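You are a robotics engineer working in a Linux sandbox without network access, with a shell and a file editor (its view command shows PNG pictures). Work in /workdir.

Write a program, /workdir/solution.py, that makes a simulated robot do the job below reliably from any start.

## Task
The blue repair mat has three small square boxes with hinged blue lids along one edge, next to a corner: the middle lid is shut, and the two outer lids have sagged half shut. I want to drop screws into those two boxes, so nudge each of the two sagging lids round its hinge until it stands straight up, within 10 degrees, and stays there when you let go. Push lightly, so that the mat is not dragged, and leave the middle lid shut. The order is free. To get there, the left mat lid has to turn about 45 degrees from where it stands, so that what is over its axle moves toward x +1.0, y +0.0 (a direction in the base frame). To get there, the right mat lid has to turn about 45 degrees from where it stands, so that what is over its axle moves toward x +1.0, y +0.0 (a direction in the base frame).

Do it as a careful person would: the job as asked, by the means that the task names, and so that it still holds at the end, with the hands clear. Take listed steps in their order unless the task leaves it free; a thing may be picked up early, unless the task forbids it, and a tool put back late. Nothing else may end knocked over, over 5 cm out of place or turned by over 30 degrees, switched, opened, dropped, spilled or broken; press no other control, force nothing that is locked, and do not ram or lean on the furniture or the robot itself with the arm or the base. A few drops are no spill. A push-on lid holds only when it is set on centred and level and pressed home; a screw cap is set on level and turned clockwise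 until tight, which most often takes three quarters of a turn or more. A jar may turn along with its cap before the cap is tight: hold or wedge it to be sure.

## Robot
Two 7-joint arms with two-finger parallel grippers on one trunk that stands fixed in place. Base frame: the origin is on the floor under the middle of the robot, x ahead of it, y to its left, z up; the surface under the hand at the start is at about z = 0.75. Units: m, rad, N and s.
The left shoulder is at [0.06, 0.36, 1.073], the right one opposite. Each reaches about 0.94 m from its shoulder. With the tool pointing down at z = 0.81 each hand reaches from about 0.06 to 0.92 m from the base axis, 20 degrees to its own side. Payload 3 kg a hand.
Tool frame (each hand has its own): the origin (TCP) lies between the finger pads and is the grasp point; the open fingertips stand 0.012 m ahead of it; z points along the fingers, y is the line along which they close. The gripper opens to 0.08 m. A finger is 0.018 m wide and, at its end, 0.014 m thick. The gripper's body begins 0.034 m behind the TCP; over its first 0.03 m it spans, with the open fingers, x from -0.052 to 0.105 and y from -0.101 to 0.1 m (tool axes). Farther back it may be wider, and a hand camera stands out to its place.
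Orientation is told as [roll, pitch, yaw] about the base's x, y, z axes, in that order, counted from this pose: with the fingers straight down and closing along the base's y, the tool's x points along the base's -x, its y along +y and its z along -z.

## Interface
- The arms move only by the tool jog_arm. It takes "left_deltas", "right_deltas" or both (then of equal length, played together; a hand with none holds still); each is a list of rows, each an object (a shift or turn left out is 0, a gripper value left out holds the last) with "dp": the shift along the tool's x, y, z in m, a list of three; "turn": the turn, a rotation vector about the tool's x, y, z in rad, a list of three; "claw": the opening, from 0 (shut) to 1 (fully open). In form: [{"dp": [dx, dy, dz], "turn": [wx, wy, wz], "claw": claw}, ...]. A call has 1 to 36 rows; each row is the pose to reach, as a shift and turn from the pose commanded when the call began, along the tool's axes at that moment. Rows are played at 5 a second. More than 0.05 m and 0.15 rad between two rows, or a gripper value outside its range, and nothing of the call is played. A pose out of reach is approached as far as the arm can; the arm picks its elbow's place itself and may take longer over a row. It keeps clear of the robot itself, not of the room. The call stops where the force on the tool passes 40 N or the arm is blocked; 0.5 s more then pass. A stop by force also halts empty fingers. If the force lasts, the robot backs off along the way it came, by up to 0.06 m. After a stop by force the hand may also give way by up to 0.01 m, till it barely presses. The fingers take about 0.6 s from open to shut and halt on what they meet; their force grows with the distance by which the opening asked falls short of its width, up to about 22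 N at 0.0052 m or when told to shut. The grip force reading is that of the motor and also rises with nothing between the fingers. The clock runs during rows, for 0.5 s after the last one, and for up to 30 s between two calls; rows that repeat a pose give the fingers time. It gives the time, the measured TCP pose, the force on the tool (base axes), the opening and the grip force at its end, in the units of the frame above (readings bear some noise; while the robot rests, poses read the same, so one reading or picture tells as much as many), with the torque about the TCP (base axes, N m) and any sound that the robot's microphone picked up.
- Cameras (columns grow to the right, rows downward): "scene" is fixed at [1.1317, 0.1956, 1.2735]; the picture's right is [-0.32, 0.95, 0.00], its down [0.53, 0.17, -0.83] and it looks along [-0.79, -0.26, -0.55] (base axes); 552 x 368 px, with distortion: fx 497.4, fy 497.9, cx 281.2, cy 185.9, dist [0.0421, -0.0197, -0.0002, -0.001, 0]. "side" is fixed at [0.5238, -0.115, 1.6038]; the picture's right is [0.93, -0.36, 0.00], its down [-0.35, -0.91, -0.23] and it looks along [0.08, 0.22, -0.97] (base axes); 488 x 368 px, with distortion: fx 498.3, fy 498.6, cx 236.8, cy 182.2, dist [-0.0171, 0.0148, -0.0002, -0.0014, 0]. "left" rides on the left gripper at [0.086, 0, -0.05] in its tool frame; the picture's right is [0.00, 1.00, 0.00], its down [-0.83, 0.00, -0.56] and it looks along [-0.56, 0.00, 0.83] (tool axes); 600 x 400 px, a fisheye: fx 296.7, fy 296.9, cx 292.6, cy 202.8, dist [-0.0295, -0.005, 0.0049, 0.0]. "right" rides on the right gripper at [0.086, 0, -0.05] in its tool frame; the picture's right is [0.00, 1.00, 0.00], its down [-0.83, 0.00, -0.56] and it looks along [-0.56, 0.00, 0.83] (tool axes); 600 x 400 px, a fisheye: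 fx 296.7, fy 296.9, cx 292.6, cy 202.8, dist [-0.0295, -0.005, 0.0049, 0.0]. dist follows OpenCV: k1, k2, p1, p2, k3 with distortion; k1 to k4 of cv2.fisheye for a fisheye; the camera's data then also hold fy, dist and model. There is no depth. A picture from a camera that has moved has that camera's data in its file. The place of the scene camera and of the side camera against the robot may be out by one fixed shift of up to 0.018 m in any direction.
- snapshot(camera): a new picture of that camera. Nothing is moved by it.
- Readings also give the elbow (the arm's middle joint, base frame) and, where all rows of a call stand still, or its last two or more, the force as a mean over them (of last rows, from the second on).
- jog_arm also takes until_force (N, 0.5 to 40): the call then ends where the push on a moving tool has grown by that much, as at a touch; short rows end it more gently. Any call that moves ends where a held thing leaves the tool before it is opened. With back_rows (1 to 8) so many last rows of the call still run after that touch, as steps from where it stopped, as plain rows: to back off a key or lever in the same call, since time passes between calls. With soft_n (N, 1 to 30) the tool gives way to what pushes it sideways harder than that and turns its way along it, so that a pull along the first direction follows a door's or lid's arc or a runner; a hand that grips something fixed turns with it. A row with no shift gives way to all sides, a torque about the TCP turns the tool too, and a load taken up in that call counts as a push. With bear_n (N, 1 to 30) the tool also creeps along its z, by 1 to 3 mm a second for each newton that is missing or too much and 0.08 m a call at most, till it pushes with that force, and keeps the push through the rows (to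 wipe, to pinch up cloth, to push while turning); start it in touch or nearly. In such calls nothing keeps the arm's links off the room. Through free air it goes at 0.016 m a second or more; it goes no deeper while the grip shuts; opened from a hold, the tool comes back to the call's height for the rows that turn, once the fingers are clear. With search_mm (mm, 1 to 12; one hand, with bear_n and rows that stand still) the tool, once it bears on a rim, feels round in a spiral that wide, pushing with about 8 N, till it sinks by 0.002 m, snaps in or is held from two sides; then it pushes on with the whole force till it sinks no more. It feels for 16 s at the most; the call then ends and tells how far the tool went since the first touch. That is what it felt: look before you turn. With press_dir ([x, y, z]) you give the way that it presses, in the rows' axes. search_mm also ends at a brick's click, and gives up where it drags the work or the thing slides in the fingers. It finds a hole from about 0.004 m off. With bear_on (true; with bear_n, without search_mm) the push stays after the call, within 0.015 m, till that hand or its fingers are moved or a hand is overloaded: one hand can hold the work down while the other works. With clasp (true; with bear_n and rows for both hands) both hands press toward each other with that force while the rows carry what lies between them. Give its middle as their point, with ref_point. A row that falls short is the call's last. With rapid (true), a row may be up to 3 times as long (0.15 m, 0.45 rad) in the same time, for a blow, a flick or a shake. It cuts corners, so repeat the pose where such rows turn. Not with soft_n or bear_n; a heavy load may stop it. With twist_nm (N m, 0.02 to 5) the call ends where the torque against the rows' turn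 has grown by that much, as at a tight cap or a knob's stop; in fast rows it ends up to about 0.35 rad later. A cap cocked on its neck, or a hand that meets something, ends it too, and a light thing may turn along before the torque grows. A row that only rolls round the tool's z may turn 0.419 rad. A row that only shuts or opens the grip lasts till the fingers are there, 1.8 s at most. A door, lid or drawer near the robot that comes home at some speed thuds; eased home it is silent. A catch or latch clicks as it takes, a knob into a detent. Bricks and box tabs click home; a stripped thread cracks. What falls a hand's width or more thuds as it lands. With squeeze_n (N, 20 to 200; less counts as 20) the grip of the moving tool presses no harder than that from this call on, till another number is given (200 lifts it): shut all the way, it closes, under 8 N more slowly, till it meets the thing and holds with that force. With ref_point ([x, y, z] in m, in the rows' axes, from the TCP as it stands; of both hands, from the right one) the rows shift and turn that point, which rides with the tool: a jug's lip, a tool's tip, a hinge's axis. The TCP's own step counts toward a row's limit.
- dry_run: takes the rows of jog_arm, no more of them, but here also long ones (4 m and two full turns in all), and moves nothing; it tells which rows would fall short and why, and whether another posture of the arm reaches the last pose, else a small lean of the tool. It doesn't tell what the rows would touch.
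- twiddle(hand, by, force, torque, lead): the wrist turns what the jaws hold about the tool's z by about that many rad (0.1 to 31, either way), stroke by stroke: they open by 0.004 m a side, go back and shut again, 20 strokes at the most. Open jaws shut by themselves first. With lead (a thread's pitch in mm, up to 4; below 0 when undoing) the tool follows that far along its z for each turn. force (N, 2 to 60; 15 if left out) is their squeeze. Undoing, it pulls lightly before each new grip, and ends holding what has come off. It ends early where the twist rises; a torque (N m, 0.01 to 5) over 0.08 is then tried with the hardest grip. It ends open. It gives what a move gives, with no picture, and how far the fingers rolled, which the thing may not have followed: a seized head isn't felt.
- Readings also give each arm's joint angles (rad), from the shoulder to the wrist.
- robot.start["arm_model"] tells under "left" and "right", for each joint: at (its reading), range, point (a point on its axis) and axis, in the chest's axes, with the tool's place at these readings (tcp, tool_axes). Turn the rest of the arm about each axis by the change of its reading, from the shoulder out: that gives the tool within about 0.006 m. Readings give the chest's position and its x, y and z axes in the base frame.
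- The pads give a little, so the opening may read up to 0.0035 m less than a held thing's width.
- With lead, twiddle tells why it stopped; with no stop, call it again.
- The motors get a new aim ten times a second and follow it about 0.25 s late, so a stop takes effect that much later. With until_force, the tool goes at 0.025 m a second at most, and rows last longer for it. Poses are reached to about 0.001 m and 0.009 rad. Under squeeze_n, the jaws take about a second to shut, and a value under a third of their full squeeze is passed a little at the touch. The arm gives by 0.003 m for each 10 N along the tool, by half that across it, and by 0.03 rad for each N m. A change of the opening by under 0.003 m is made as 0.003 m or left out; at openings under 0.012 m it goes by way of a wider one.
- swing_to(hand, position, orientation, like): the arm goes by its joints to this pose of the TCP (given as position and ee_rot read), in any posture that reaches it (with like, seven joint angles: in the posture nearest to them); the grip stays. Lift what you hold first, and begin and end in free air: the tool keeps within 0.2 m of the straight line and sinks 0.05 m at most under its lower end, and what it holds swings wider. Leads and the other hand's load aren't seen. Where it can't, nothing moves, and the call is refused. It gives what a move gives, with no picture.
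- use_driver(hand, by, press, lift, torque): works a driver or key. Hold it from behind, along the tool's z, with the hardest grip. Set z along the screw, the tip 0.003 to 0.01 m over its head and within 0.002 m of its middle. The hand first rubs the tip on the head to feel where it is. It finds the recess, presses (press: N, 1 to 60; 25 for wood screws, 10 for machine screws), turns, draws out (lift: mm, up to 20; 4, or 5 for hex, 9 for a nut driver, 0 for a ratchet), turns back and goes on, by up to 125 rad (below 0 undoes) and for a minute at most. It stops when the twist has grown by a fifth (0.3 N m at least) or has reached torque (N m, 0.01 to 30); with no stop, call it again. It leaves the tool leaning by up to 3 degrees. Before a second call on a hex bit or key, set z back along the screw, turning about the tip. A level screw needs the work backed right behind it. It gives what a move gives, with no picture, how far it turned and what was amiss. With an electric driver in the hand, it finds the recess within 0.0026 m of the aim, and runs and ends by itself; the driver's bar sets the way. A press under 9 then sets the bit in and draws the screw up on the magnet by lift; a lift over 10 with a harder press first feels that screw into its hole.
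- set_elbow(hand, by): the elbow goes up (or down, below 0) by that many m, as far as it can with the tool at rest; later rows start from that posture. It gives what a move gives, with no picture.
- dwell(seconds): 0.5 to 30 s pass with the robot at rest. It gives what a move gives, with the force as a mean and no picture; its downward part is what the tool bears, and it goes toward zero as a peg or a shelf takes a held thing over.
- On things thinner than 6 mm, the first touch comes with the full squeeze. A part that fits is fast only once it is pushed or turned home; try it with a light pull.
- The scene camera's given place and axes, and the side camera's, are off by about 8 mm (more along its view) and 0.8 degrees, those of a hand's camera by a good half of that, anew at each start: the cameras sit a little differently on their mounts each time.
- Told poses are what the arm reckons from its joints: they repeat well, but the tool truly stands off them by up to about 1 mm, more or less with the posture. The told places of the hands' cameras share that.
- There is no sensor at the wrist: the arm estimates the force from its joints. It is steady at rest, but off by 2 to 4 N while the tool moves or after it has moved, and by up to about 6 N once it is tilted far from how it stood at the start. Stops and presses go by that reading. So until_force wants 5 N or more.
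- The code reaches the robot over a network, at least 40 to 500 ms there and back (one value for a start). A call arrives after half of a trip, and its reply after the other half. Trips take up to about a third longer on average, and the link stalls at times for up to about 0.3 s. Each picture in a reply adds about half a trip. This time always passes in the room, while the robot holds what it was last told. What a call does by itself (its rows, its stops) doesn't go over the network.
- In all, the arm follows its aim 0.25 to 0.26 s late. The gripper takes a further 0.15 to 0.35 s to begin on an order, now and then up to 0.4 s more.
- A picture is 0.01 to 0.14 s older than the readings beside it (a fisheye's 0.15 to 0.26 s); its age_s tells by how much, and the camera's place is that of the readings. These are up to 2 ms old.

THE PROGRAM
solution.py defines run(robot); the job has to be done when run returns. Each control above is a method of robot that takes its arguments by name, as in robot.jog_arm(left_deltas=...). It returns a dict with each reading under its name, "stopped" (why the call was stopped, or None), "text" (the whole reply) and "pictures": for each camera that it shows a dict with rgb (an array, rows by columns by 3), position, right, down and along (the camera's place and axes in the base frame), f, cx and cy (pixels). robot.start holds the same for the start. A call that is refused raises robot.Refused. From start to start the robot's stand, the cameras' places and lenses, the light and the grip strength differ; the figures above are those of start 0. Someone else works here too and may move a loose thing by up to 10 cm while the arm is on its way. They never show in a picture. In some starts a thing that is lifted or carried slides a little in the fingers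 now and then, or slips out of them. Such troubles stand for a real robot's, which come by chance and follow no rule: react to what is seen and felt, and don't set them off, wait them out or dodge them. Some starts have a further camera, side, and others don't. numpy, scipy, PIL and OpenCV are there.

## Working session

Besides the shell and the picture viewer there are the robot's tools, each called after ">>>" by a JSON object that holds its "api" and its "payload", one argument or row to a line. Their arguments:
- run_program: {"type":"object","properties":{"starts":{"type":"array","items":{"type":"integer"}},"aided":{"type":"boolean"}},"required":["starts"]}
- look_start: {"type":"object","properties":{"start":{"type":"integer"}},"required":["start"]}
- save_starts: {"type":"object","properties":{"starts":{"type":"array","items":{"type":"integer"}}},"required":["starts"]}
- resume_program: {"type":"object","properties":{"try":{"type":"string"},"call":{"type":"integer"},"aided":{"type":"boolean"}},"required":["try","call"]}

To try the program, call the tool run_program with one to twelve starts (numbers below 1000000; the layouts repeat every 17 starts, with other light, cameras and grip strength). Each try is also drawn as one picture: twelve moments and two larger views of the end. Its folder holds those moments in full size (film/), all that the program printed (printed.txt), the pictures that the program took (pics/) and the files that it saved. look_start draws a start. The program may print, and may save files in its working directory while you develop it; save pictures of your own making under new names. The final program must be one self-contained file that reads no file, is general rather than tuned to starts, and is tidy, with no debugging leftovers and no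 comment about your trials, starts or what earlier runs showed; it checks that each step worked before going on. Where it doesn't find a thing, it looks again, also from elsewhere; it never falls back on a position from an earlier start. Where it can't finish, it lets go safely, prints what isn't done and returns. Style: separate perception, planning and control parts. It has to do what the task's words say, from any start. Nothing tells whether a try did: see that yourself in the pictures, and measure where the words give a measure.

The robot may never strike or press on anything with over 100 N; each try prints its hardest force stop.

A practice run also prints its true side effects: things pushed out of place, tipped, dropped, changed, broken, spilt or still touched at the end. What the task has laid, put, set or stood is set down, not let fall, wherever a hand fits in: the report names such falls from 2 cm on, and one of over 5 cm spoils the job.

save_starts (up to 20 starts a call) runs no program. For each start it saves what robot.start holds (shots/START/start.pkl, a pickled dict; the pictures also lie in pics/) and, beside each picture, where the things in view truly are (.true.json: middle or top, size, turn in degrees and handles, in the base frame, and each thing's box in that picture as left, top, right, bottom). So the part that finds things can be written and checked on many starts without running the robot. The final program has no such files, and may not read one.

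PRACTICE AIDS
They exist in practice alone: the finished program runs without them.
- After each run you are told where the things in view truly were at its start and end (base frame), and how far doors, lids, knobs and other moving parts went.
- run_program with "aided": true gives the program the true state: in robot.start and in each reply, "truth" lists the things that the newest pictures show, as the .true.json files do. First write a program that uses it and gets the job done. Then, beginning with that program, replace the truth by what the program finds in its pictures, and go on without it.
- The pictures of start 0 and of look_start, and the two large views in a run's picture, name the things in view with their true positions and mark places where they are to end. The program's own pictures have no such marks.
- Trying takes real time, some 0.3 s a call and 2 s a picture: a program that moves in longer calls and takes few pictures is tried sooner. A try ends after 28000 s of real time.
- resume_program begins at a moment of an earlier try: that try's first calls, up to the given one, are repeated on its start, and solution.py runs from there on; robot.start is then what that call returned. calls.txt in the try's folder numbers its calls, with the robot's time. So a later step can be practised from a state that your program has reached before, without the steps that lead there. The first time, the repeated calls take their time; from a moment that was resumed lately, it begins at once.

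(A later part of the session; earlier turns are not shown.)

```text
truly, at the start (base frame, m): left mat lid middle [0.642, 0.058, 0.776], turned to 45.0 degrees (shut 0.0, open 150.0); right mat lid middle [0.642, -0.026, 0.776], turned to 45.0 degrees (shut 0.0, open 150.0); spout cap middle [0.498, 0.314, 0.875], turned -90.0 degrees; stripper switch middle [0.638, 0.299, 0.801], slid to 0.0 (shut 0.0, open 0.008); alcohol bottle middle [0.498, 0.314, 0.806], turned -90.0 degrees; glue stripper motor middle [0.651, 0.266, 0.774], turned 22.0 degrees; contact cleaner can middle [0.412, 0.3, 0.865], turned -90.0 degrees; blunt opening shim middle [0.613, -0.22, 0.754], turned -90.0 degrees; press weight middle [0.735, -0.21, 0.776], turned -114.0 degrees; holder thumb screw middle [0.546, 0.182, 0.772], turned to 0.0 degrees (shut 0.0, open 360.0); stripper rod middle [0.678, 0.199, 0.773], turned to 0.0 degrees (shut 0.0, open 360.0); yellow spudger middle [0.64, -0.097, 0.757], turned -90.0 degrees; sprung holder jaw middle [0.592, 0.172, 0.762], slid to -0.0 (shut 0.0, open 0.024); plastic pry card middle [0.634, -0.097, 0.753], turned -90.0 degrees; holder backstop middle [0.546, 0.182, 0.76], slid to 0.0 (shut 0.0, open 0.02); holder side jaw middle [0.643, 0.175, 0.762], slid to 0.0 (shut 0.0, open 0.016)
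truly, at the end (base frame, m): left mat lid middle [0.658, 0.058, 0.783], turned to 88.6 degrees (shut 0.0, open 150.0); right mat lid middle [0.659, -0.026, 0.783], turned to 89.0 degrees (shut 0.0, open 150.0); metal opening pick middle [0.585, 0.005, 0.755], turned -90.0 degrees; middle mat lid middle [0.635, 0.016, 0.759], turned to -0.0 degrees (shut 0.0, open 150.0); dispensing tip middle [0.593, 0.051, 0.756], turned -144.0 degrees; tweezers arm middle [0.527, 0.048, 0.759], turned to -0.0 degrees (shut 0.0, open 3.0); steel tweezers middle [0.519, 0.051, 0.756], turned -25.0 degrees; glue cap middle [0.483, 0.039, 0.757], turned -175.0 degrees; yellow spudger middle [0.64, -0.097, 0.757], turned -90.0 degrees; rubber band middle [0.476, 0.076, 0.755]; plastic pry card middle [0.634, -0.097, 0.753], turned -90.0 degrees; opened phone middle [0.484, -0.075, 0.757], turned -83.0 degrees; sprung holder jaw middle [0.592, 0.172, 0.762], slid to -0.0 (shut 0.0, open 0.024); spray button middle [0.412, 0.3, 0.992], slid to -0.0 (shut 0.0, open 0.003); holder thumb screw middle [0.546, 0.182, 0.772], turned to 0.0 degrees (shut 0.0, open 360.0); circuit board holder middle [0.589, 0.175, 0.76], turned -102.0 degrees
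truly, parts that move: left mat lid turns from 0 (shut) to 150 (open) degrees: 45 at the start, 44.9 to 88.6 on the way, 88.6 at the end; right mat lid turns from 0 (shut) to 150 (open) degrees: 45 at the start, 45 to 89 on the way, 89 at the end; stripper switch slides from 0 (shut) to 8 (open) mm: 0 at the start, 0 to 0 on the way, 0 at the end; holder thumb screw turns from 0 (shut) to 360 (open) degrees: 0 at the start, 0 to 0 on the way, 0 at the end; stripper rod turns from 0 (shut) to 360 (open) degrees: 0 at the start, 0 to 0 on the way, 0 at the end; sprung holder jaw slides from 0 (shut) to 24 (open) mm: -0 at the start, -0 to -0 on the way, -0 at the end; holder backstop slides from 0 (shut) to 20 (open) mm: 0 at the start, 0 to 0 on the way, 0 at the end; holder side jaw slides from 0 (shut) to 16 (open) mm: 0 at the start, 0 to 0 on the way, 0 at the end
Done: the right lid stands at 89.8 degrees.
Done: the left lid stands at 89.3 degrees.

start 575757: the program ran to its end; ended at 52 s after 31 calls; force stops 0; side effects: none; picture: runs/008_start575757/film.png
truly, at the start (base frame, m): left mat lid middle [0.642, 0.058, 0.776], turned to 45.0 degrees (shut 0.0, open 150.0); right mat lid middle [0.642, -0.026, 0.776], turned to 45.0 degrees (shut 0.0, open 150.0); spout cap middle [0.498, 0.314, 0.875], turned -90.0 degrees; contact cleaner can middle [0.412, 0.3, 0.865], turned -90.0 degrees; alcohol bottle middle [0.498, 0.314, 0.806], turned -90.0 degrees; holder thumb screw middle [0.546, 0.182, 0.772], turned to 0.0 degrees (shut 0.0, open 360.0); stripper switch middle [0.638, 0.299, 0.801], slid to 0.0 (shut 0.0, open 0.008); holder backstop middle [0.546, 0.182, 0.76], slid to 0.0 (shut 0.0, open 0.02); sprung holder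 jaw middle [0.592, 0.172, 0.762], slid to -0.0 (shut 0.0, open 0.024); circuit board holder middle [0.589, 0.175, 0.76], turned -102.0 degrees; glue stripper motor middle [0.651, 0.266, 0.774], turned 22.0 degrees; holder side jaw middle [0.643, 0.175, 0.762], slid to 0.0 (shut 0.0, open 0.016); paste jar lid middle [0.423, 0.2, 0.769], turned -90.0 degrees; stained wipe middle [0.458, 0.171, 0.754], its own corners [[0.463, 0.139, 0.75], [0.457, 0.132, 0.751], [0.45, 0.139, 0.752], [0.45, 0.148, 0.753]], 31% lying open; blunt opening shim middle [0.613, -0.22, 0.754], turned -90.0 degrees; stripper rod middle [0.678, 0.199, 0.773], turned to 0.0 degrees (shut 0.0, open 360.0)
truly, at the end (base frame, m): left mat lid middle [0.659, 0.058, 0.783], turned to 89.0 degrees (shut 0.0, open 150.0); right mat lid middle [0.659, -0.026, 0.783], turned to 90.1 degrees (shut 0.0, open 150.0); metal opening pick middle [0.585, 0.005, 0.755], turned -90.0 degrees; middle mat lid middle [0.635, 0.016, 0.759], turned to -0.0 degrees (shut 0.0, open 150.0); dispensing tip middle [0.593, 0.051, 0.756], turned -144.0 degrees; tweezers arm middle [0.527, 0.048, 0.759], turned to -0.0 degrees (shut 0.0, open 3.0); spray button middle [0.412, 0.3, 0.992], slid to -0.0 (shut 0.0, open 0.003); steel tweezers middle [0.519, 0.051, 0.756], turned -25.0 degrees; glue cap middle [0.483, 0.039, 0.757], turned -175.0 degrees; yellow spudger middle [0.64, -0.097, 0.757], turned -90.0 degrees; plastic pry card middle [0.634, -0.097, 0.753], turned -90.0 degrees; rubber band middle [0.476, 0.076, 0.755]; opened phone middle [0.484, -0.075, 0.757], turned -83.0 degrees; sprung holder jaw middle [0.592, 0.172, 0.762], slid to -0.0 (shut 0.0, open 0.024); holder thumb screw middle [0.546, 0.182,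 0.772], turned to 0.0 degrees (shut 0.0, open 360.0); circuit board holder middle [0.589, 0.175, 0.76], turned -102.0 degrees
truly, parts that move: left mat lid turns from 0 (shut) to 150 (open) degrees: 45 at the start, 44.9 to 89 on the way, 89 at the end; right mat lid turns from 0 (shut) to 150 (open) degrees: 45 at the start, 45 to 90.1 on the way, 90.1 at the end; holder thumb screw turns from 0 (shut) to 360 (open) degrees: 0 at the start, 0 to 0 on the way, 0 at the end; stripper switch slides from 0 (shut) to 8 (open) mm: 0 at the start, 0 to 0 on the way, 0 at the end; holder backstop slides from 0 (shut) to 20 (open) mm: 0 at the start, 0 to 0 on the way, 0 at the end; sprung holder jaw slides from 0 (shut) to 24 (open) mm: -0 at the start, -0 to -0 on the way, -0 at the end; holder side jaw slides from 0 (shut) to 16 (open) mm: 0 at the start, 0 to 0 on the way, 0 at the end; stripper rod turns from 0 (shut) to 360 (open) degrees: 0 at the start, 0 to 0 on the way, 0 at the end
Done: the right lid stands at 90.6 degrees.
Done: the left lid stands at 89.5 degrees.

start 690420: the program ran to its end; ended at 58 s after 31 calls; force stops 0; side effects: none; picture: runs/008_start690420/film.png
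truly, at the start (base frame, m): left mat lid middle [0.642, 0.008, 0.776], turned to 45.0 degrees (shut 0.0, open 150.0); right mat lid middle [0.642, -0.076, 0.776], turned to 45.0 degrees (shut 0.0, open 150.0); stripper switch middle [0.638, 0.249, 0.801], slid to 0.0 (shut 0.0, open 0.008); spout cap middle [0.498, 0.264, 0.875], turned -90.0 degrees; glue stripper motor middle [0.651, 0.216, 0.774], turned 22.0 degrees; stripper rod middle [0.678, 0.149, 0.773], turned to 0.0 degrees (shut 0.0, open 360.0); spray button middle [0.412, 0.25, 0.992], slid to -0.0 (shut 0.0, open 0.003); flux bottle cap middle [0.79, 0.265, 0.815], turned -90.0 degrees; holder side jaw middle [0.643, 0.125, 0.762], slid to 0.0 (shut 0.0, open 0.016); sprung holder jaw middle [0.592, 0.122, 0.762], slid to -0.0 (shut 0.0, open 0.024); holder thumb screw middle [0.546, 0.132, 0.772], turned to 0.0 degrees (shut 0.0, open 360.0); alcohol bottle middle [0.498, 0.264, 0.806], turned -90.0 degrees; circuit board holder middle [0.589, 0.125, 0.76], turned -102.0 degrees; flux bottle middle [0.79, 0.265, 0.784], turned -90.0 degrees; holder backstop middle [0.546, 0.132, 0.76], slid to 0.0 (shut 0.0, open 0.02); blunt opening shim middle [0.613, -0.27, 0.754], turned -90.0 degrees
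truly, at the end (base frame, m): left mat lid middle [0.659, 0.008, 0.783], turned to 89.1 degrees (shut 0.0, open 150.0); right mat lid middle [0.659, -0.076, 0.783], turned to 90.8 degrees (shut 0.0, open 150.0); metal opening pick middle [0.585, -0.045, 0.755], turned -90.0 degrees; middle mat lid middle [0.635, -0.034, 0.759], turned to -0.0 degrees (shut 0.0, open 150.0); dispensing tip middle [0.593, 0.001, 0.756], turned -144.0 degrees; tweezers arm middle [0.527, -0.002, 0.759], turned to -0.0 degrees (shut 0.0, open 3.0); steel tweezers middle [0.519, 0.001, 0.756], turned -25.0 degrees; glue cap middle [0.482, -0.011, 0.757], turned -175.0 degrees; yellow spudger middle [0.64, -0.147, 0.757], turned -90.0 degrees; plastic pry card middle [0.634, -0.147, 0.753], turned -90.0 degrees; rubber band middle [0.476, 0.026, 0.755]; opened phone middle [0.484, -0.125, 0.757], turned -83.0 degrees; sprung holder jaw middle [0.592, 0.122, 0.762], slid to -0.0 (shut 0.0, open 0.024); holder thumb screw middle [0.546, 0.132, 0.772], turned to 0.0 degrees (shut 0.0, open 360.0); circuit board holder middle [0.589, 0.125, 0.76], turned -102.0 degrees; holder side jaw middle [0.643, 0.125, 0.762], slid to 0.0 (shut 0.0, open 0.016)
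truly, parts that move: left mat lid turns from 0 (shut) to 150 (open) degrees: 45 at the start, 44.8 to 89.1 on the way, 89.1 at the end; right mat lid turns from 0 (shut) to 150 (open) degrees: 45 at the start, 45 to 90.8 on the way, 90.8 at the end; stripper switch slides from 0 (shut) to 8 (open) mm: 0 at the start, 0 to 0 on the way, 0 at the end; stripper rod turns from 0 (shut) to 360 (open) degrees: 0 at the start, 0 to 0 on the way, 0 at the end; spray button slides from 0 (shut) to 3 (open) mm: -0 at the start, -0 to -0 on the way, -0 at the end; holder side jaw slides from 0 (shut) to 16 (open) mm: 0 at the start, 0 to 0 on the way, 0 at the end; sprung holder jaw slides from 0 (shut) to 24 (open) mm: -0 at the start, -0 to -0 on the way, -0 at the end; holder thumb screw turns from 0 (shut) to 360 (open) degrees: 0 at the start, 0 to 0 on the way, 0 at the end
Done: the right lid stands at 91.0 degrees.
Done: the left lid stands at 89.5 degrees.

start 743219: the program ran to its end; ended at 52 s after 31 calls; force stops 0; side effects: none; picture: runs/008_start743219/film.png
truly, at the start (base frame, m): left mat lid middle [0.642, 0.008, 0.776], turned to 45.0 degrees (shut 0.0, open 150.0); right mat lid middle [0.642, -0.076, 0.776], turned to 45.0 degrees (shut 0.0, open 150.0); spout cap middle [0.498, 0.264, 0.875], turned -90.0 degrees; stripper switch middle [0.638, 0.249, 0.801], slid to 0.0 (shut 0.0, open 0.008); glue tube middle [0.501, -0.262, 0.766], turned 171.0 degrees; alcohol bottle middle [0.498, 0.264, 0.806], turned -90.0 degrees; contact cleaner can middle [0.412, 0.25, 0.865], turned -90.0 degrees; holder thumb screw middle [0.546, 0.132, 0.772], turned to 0.0 degrees (shut 0.0, open 360.0); blunt opening shim middle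 [0.613, -0.27, 0.754], turned -90.0 degrees; glue stripper motor middle [0.651, 0.216, 0.774], turned 22.0 degrees; holder backstop middle [0.546, 0.132, 0.76], slid to 0.0 (shut 0.0, open 0.02); sprung holder jaw middle [0.592, 0.122, 0.762], slid to -0.0 (shut 0.0, open 0.024); silicone repair mat middle [0.51, -0.181, 0.754], turned -90.0 degrees; circuit board holder middle [0.589, 0.125, 0.76], turned -102.0 degrees; stripper rod middle [0.678, 0.149, 0.773], turned to 0.0 degrees (shut 0.0, open 360.0); holder side jaw middle [0.643, 0.125, 0.762], slid to 0.0 (shut 0.0, open 0.016)
truly, at the end (base frame, m): left mat lid middle [0.658, 0.008, 0.783], turned to 88.5 degrees (shut 0.0, open 150.0); right mat lid middle [0.66, -0.076, 0.783], turned to 92.2 degrees (shut 0.0, open 150.0); metal opening pick middle [0.585, -0.045, 0.755], turned -90.0 degrees; middle mat lid middle [0.635, -0.034, 0.759], turned to -0.0 degrees (shut 0.0, open 150.0); dispensing tip middle [0.593, 0.001, 0.756], turned -144.0 degrees; tweezers arm middle [0.527, -0.002, 0.759], turned to -0.0 degrees (shut 0.0, open 3.0); steel tweezers middle [0.519, 0.001, 0.756], turned -25.0 degrees; glue cap middle [0.482, -0.011, 0.757], turned -175.0 degrees; yellow spudger middle [0.64, -0.147, 0.757], turned -90.0 degrees; plastic pry card middle [0.634, -0.147, 0.753], turned -90.0 degrees; rubber band middle [0.476, 0.026, 0.755]; opened phone middle [0.484, -0.125, 0.757], turned -83.0 degrees; sprung holder jaw middle [0.592, 0.122, 0.762], slid to -0.0 (shut 0.0, open 0.024); holder thumb screw middle [0.546, 0.132, 0.772], turned to 0.0 degrees (shut 0.0, open 360.0); circuit board holder middle [0.589, 0.125, 0.76], turned -102.0 degrees; holder side jaw middle [0.643, 0.125,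 0.762], slid to 0.0 (shut 0.0, open 0.016)
truly, parts that move: left mat lid turns from 0 (shut) to 150 (open) degrees: 45 at the start, 44.9 to 88.5 on the way, 88.5 at the end; right mat lid turns from 0 (shut) to 150 (open) degrees: 45 at the start, 45 to 92.2 on the way, 92.2 at the end; stripper switch slides from 0 (shut) to 8 (open) mm: 0 at the start, 0 to 0 on the way, 0 at the end; holder thumb screw turns from 0 (shut) to 360 (open) degrees: 0 at the start, 0 to 0 on the way, 0 at the end; holder backstop slides from 0 (shut) to 20 (open) mm: 0 at the start, 0 to 0 on the way, 0 at the end; sprung holder jaw slides from 0 (shut) to 24 (open) mm: -0 at the start, -0 to -0 on the way, -0 at the end; stripper rod turns from 0 (shut) to 360 (open) degrees: 0 at the start, 0 to 0 on the way, 0 at the end; holder side jaw slides from 0 (shut) to 16 (open) mm: 0 at the start, 0 to 0 on the way, 0 at the end
Done: the right lid stands at 93.0 degrees.
Done: the left lid stands at 88.9 degrees.

start 868686: the program ran to its end; ended at 61 s after 31 calls; force stops 0; side effects: none; picture: runs/008_start868686/film.png
truly, at the start (base frame, m): left mat lid middle [0.692, 0.058, 0.776], turned to 45.0 degrees (shut 0.0, open 150.0); right mat lid middle [0.692, -0.026, 0.776], turned to 45.0 degrees (shut 0.0, open 150.0); spout cap middle [0.548, 0.314, 0.875], turned -90.0 degrees; spray button middle [0.462, 0.3, 0.992], slid to -0.0 (shut 0.0, open 0.003); stripper switch middle [0.688, 0.299, 0.801], slid to 0.0 (shut 0.0, open 0.008); alcohol bottle middle [0.548, 0.314, 0.806], turned -90.0 degrees; contact cleaner can middle [0.462, 0.3, 0.865], turned -90.0 degrees; glue stripper motor middle [0.701, 0.266, 0.774], turned 22.0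 degrees; holder thumb screw middle [0.596, 0.182, 0.772], turned to 0.0 degrees (shut 0.0, open 360.0); holder backstop middle [0.596, 0.182, 0.76], slid to 0.0 (shut 0.0, open 0.02); sprung holder jaw middle [0.642, 0.172, 0.762], slid to -0.0 (shut 0.0, open 0.024); stripper rod middle [0.728, 0.199, 0.773], turned to 0.0 degrees (shut 0.0, open 360.0); circuit board holder middle [0.639, 0.175, 0.76], turned -102.0 degrees; holder side jaw middle [0.693, 0.175, 0.762], slid to 0.0 (shut 0.0, open 0.016); paste jar lid middle [0.473, 0.2, 0.769], turned -90.0 degrees; stained wipe middle [0.508, 0.171, 0.754], its own corners [[0.513, 0.139, 0.75], [0.507, 0.132, 0.751], [0.5, 0.139, 0.752], [0.5, 0.148, 0.753]], 31% lying open
truly, at the end (base frame, m): left mat lid middle [0.707, 0.058, 0.783], turned to 86.0 degrees (shut 0.0, open 150.0); right mat lid middle [0.71, -0.026, 0.783], turned to 91.6 degrees (shut 0.0, open 150.0); metal opening pick middle [0.635, 0.005, 0.755], turned -90.0 degrees; middle mat lid middle [0.685, 0.016, 0.759], turned to -0.0 degrees (shut 0.0, open 150.0); dispensing tip middle [0.643, 0.051, 0.756], turned -144.0 degrees; tweezers arm middle [0.577, 0.048, 0.759], turned to -0.0 degrees (shut 0.0, open 3.0); steel tweezers middle [0.569, 0.051, 0.756], turned -25.0 degrees; glue cap middle [0.533, 0.039, 0.757], turned -175.0 degrees; yellow spudger middle [0.69, -0.097, 0.757], turned -90.0 degrees; spray button middle [0.462, 0.3, 0.992], slid to -0.0 (shut 0.0, open 0.003); plastic pry card middle [0.684, -0.097, 0.753], turned -90.0 degrees; rubber band middle [0.526, 0.076, 0.755]; opened phone middle [0.534, -0.075, 0.757], turned -83.0 degrees; sprung holder jaw middle [0.642, 0.172, 0.762], slid to -0.0 (shut 0.0, open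 0.024); holder thumb screw middle [0.596, 0.182, 0.772], turned to 0.0 degrees (shut 0.0, open 360.0); circuit board holder middle [0.639, 0.175, 0.76], turned -102.0 degrees
truly, parts that move: left mat lid turns from 0 (shut) to 150 (open) degrees: 45 at the start, 44.9 to 86 on the way, 86 at the end; right mat lid turns from 0 (shut) to 150 (open) degrees: 45 at the start, 45 to 91.6 on the way, 91.6 at the end; spray button slides from 0 (shut) to 3 (open) mm: -0 at the start, -0 to -0 on the way, -0 at the end; stripper switch slides from 0 (shut) to 8 (open) mm: 0 at the start, 0 to 0 on the way, 0 at the end; holder thumb screw turns from 0 (shut) to 360 (open) degrees: 0 at the start, 0 to 0 on the way, 0 at the end; holder backstop slides from 0 (shut) to 20 (open) mm: 0 at the start, 0 to 0 on the way, 0 at the end; sprung holder jaw slides from 0 (shut) to 24 (open) mm: -0 at the start, -0 to -0 on the way, -0 at the end; stripper rod turns from 0 (shut) to 360 (open) degrees: 0 at the start, 0 to 0 on the way, 0 at the end
Done: the right lid stands at 92.7 degrees.
Done: the left lid stands at 87.2 degrees.

start 999331: the program ran to its end; ended at 57 s after 31 calls; force stops 0; side effects: none; picture: runs/008_start999331/film.png
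truly, at the start (base frame, m): left mat lid middle [0.692, 0.059, 0.776], turned to 45.0 degrees (shut 0.0, open 150.0); right mat lid middle [0.692, -0.026, 0.776], turned to 45.0 degrees (shut 0.0, open 150.0); spray button middle [0.462, 0.3, 0.992], slid to -0.0 (shut 0.0, open 0.003); spout cap middle [0.548, 0.314, 0.875], turned -90.0 degrees; contact cleaner can middle [0.462, 0.3, 0.865], turned -90.0 degrees; alcohol bottle middle [0.548, 0.315, 0.806], turned -90.0 degrees; holder thumb screw middle [0.596, 0.182, 0.772], turned to 0.0 degrees (shut 0.0, open 360.0); stripper switch middle [0.688, 0.299, 0.801], slid to 0.0 (shut 0.0, open 0.008); holder backstop middle [0.596, 0.182, 0.76], slid to 0.0 (shut 0.0, open 0.02); paste jar lid middle [0.473, 0.2, 0.769], turned -90.0 degrees; sprung holder jaw middle [0.642, 0.172, 0.762], slid to -0.0 (shut 0.0, open 0.024); blunt opening shim middle [0.663, -0.22, 0.754], turned -90.0 degrees; glue tube middle [0.551, -0.212, 0.766], turned 171.0 degrees; stained wipe middle [0.508, 0.171, 0.754], its own corners [[0.513, 0.139, 0.75], [0.507, 0.132, 0.751], [0.5, 0.14, 0.752], [0.5, 0.149, 0.753]], 31% lying open; solder paste jar middle [0.473, 0.2, 0.76], turned -90.0 degrees; circuit board holder middle [0.639, 0.175, 0.76], turned -102.0 degrees
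truly, at the end (base frame, m): left mat lid middle [0.709, 0.058, 0.783], turned to 90.5 degrees (shut 0.0, open 150.0); right mat lid middle [0.708, -0.026, 0.783], turned to 87.3 degrees (shut 0.0, open 150.0); spray button middle [0.462, 0.3, 0.992], slid to -0.0 (shut 0.0, open 0.003); metal opening pick middle [0.635, 0.005, 0.755], turned -90.0 degrees; middle mat lid middle [0.685, 0.016, 0.759], turned to -0.0 degrees (shut 0.0, open 150.0); dispensing tip middle [0.643, 0.051, 0.756], turned -144.0 degrees; tweezers arm middle [0.577, 0.048, 0.759], turned to -0.0 degrees (shut 0.0, open 3.0); steel tweezers middle [0.569, 0.052, 0.756], turned -25.0 degrees; glue cap middle [0.532, 0.039, 0.757], turned -175.0 degrees; yellow spudger middle [0.69, -0.097, 0.757], turned -90.0 degrees; plastic pry card middle [0.684, -0.097, 0.753], turned -90.0 degrees; rubber band middle [0.526, 0.076, 0.755]; opened phone middle [0.534, -0.075, 0.757], turned -83.0 degrees; sprung holder jaw middle [0.642, 0.172, 0.762], slid to -0.0 (shut 0.0, open 0.024); holder thumb screw middle [0.596, 0.182, 0.772], turned to 0.0 degrees (shut 0.0, open 360.0); circuit board holder middle [0.639, 0.175, 0.76], turned -102.0 degrees
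truly, parts that move: left mat lid turns from 0 (shut) to 150 (open) degrees: 45 at the start, 44.9 to 90.5 on the way, 90.5 at the end; right mat lid turns from 0 (shut) to 150 (open) degrees: 45 at the start, 45 to 87.3 on the way, 87.3 at the end; spray button slides from 0 (shut) to 3 (open) mm: -0 at the start, -0 to -0 on the way, -0 at the end; holder thumb screw turns from 0 (shut) to 360 (open) degrees: 0 at the start, 0 to 0 on the way, 0 at the end; stripper switch slides from 0 (shut) to 8 (open) mm: 0 at the start, 0 to 0 on the way, 0 at the end; holder backstop slides from 0 (shut) to 20 (open) mm: 0 at the start, 0 to 0 on the way, 0 at the end; sprung holder jaw slides from 0 (shut) to 24 (open) mm: -0 at the start, -0 to -0 on the way, -0 at the end; screwdriver swivel cap turns from 0 (shut) to 360 (open) degrees: 0 at the start, 0 to 0 on the way, 0 at the end
Done: the right lid stands at 87.6 degrees.
Done: the left lid stands at 91.0 degrees.
```

```bash
cd /workdir && cmp solution.py dev/main.py && echo same && grep -nE "open\(|pickle|truth|\.json|imwrite" solution.py; wc -l solution.py
```

```text
same
524 solution.py
```

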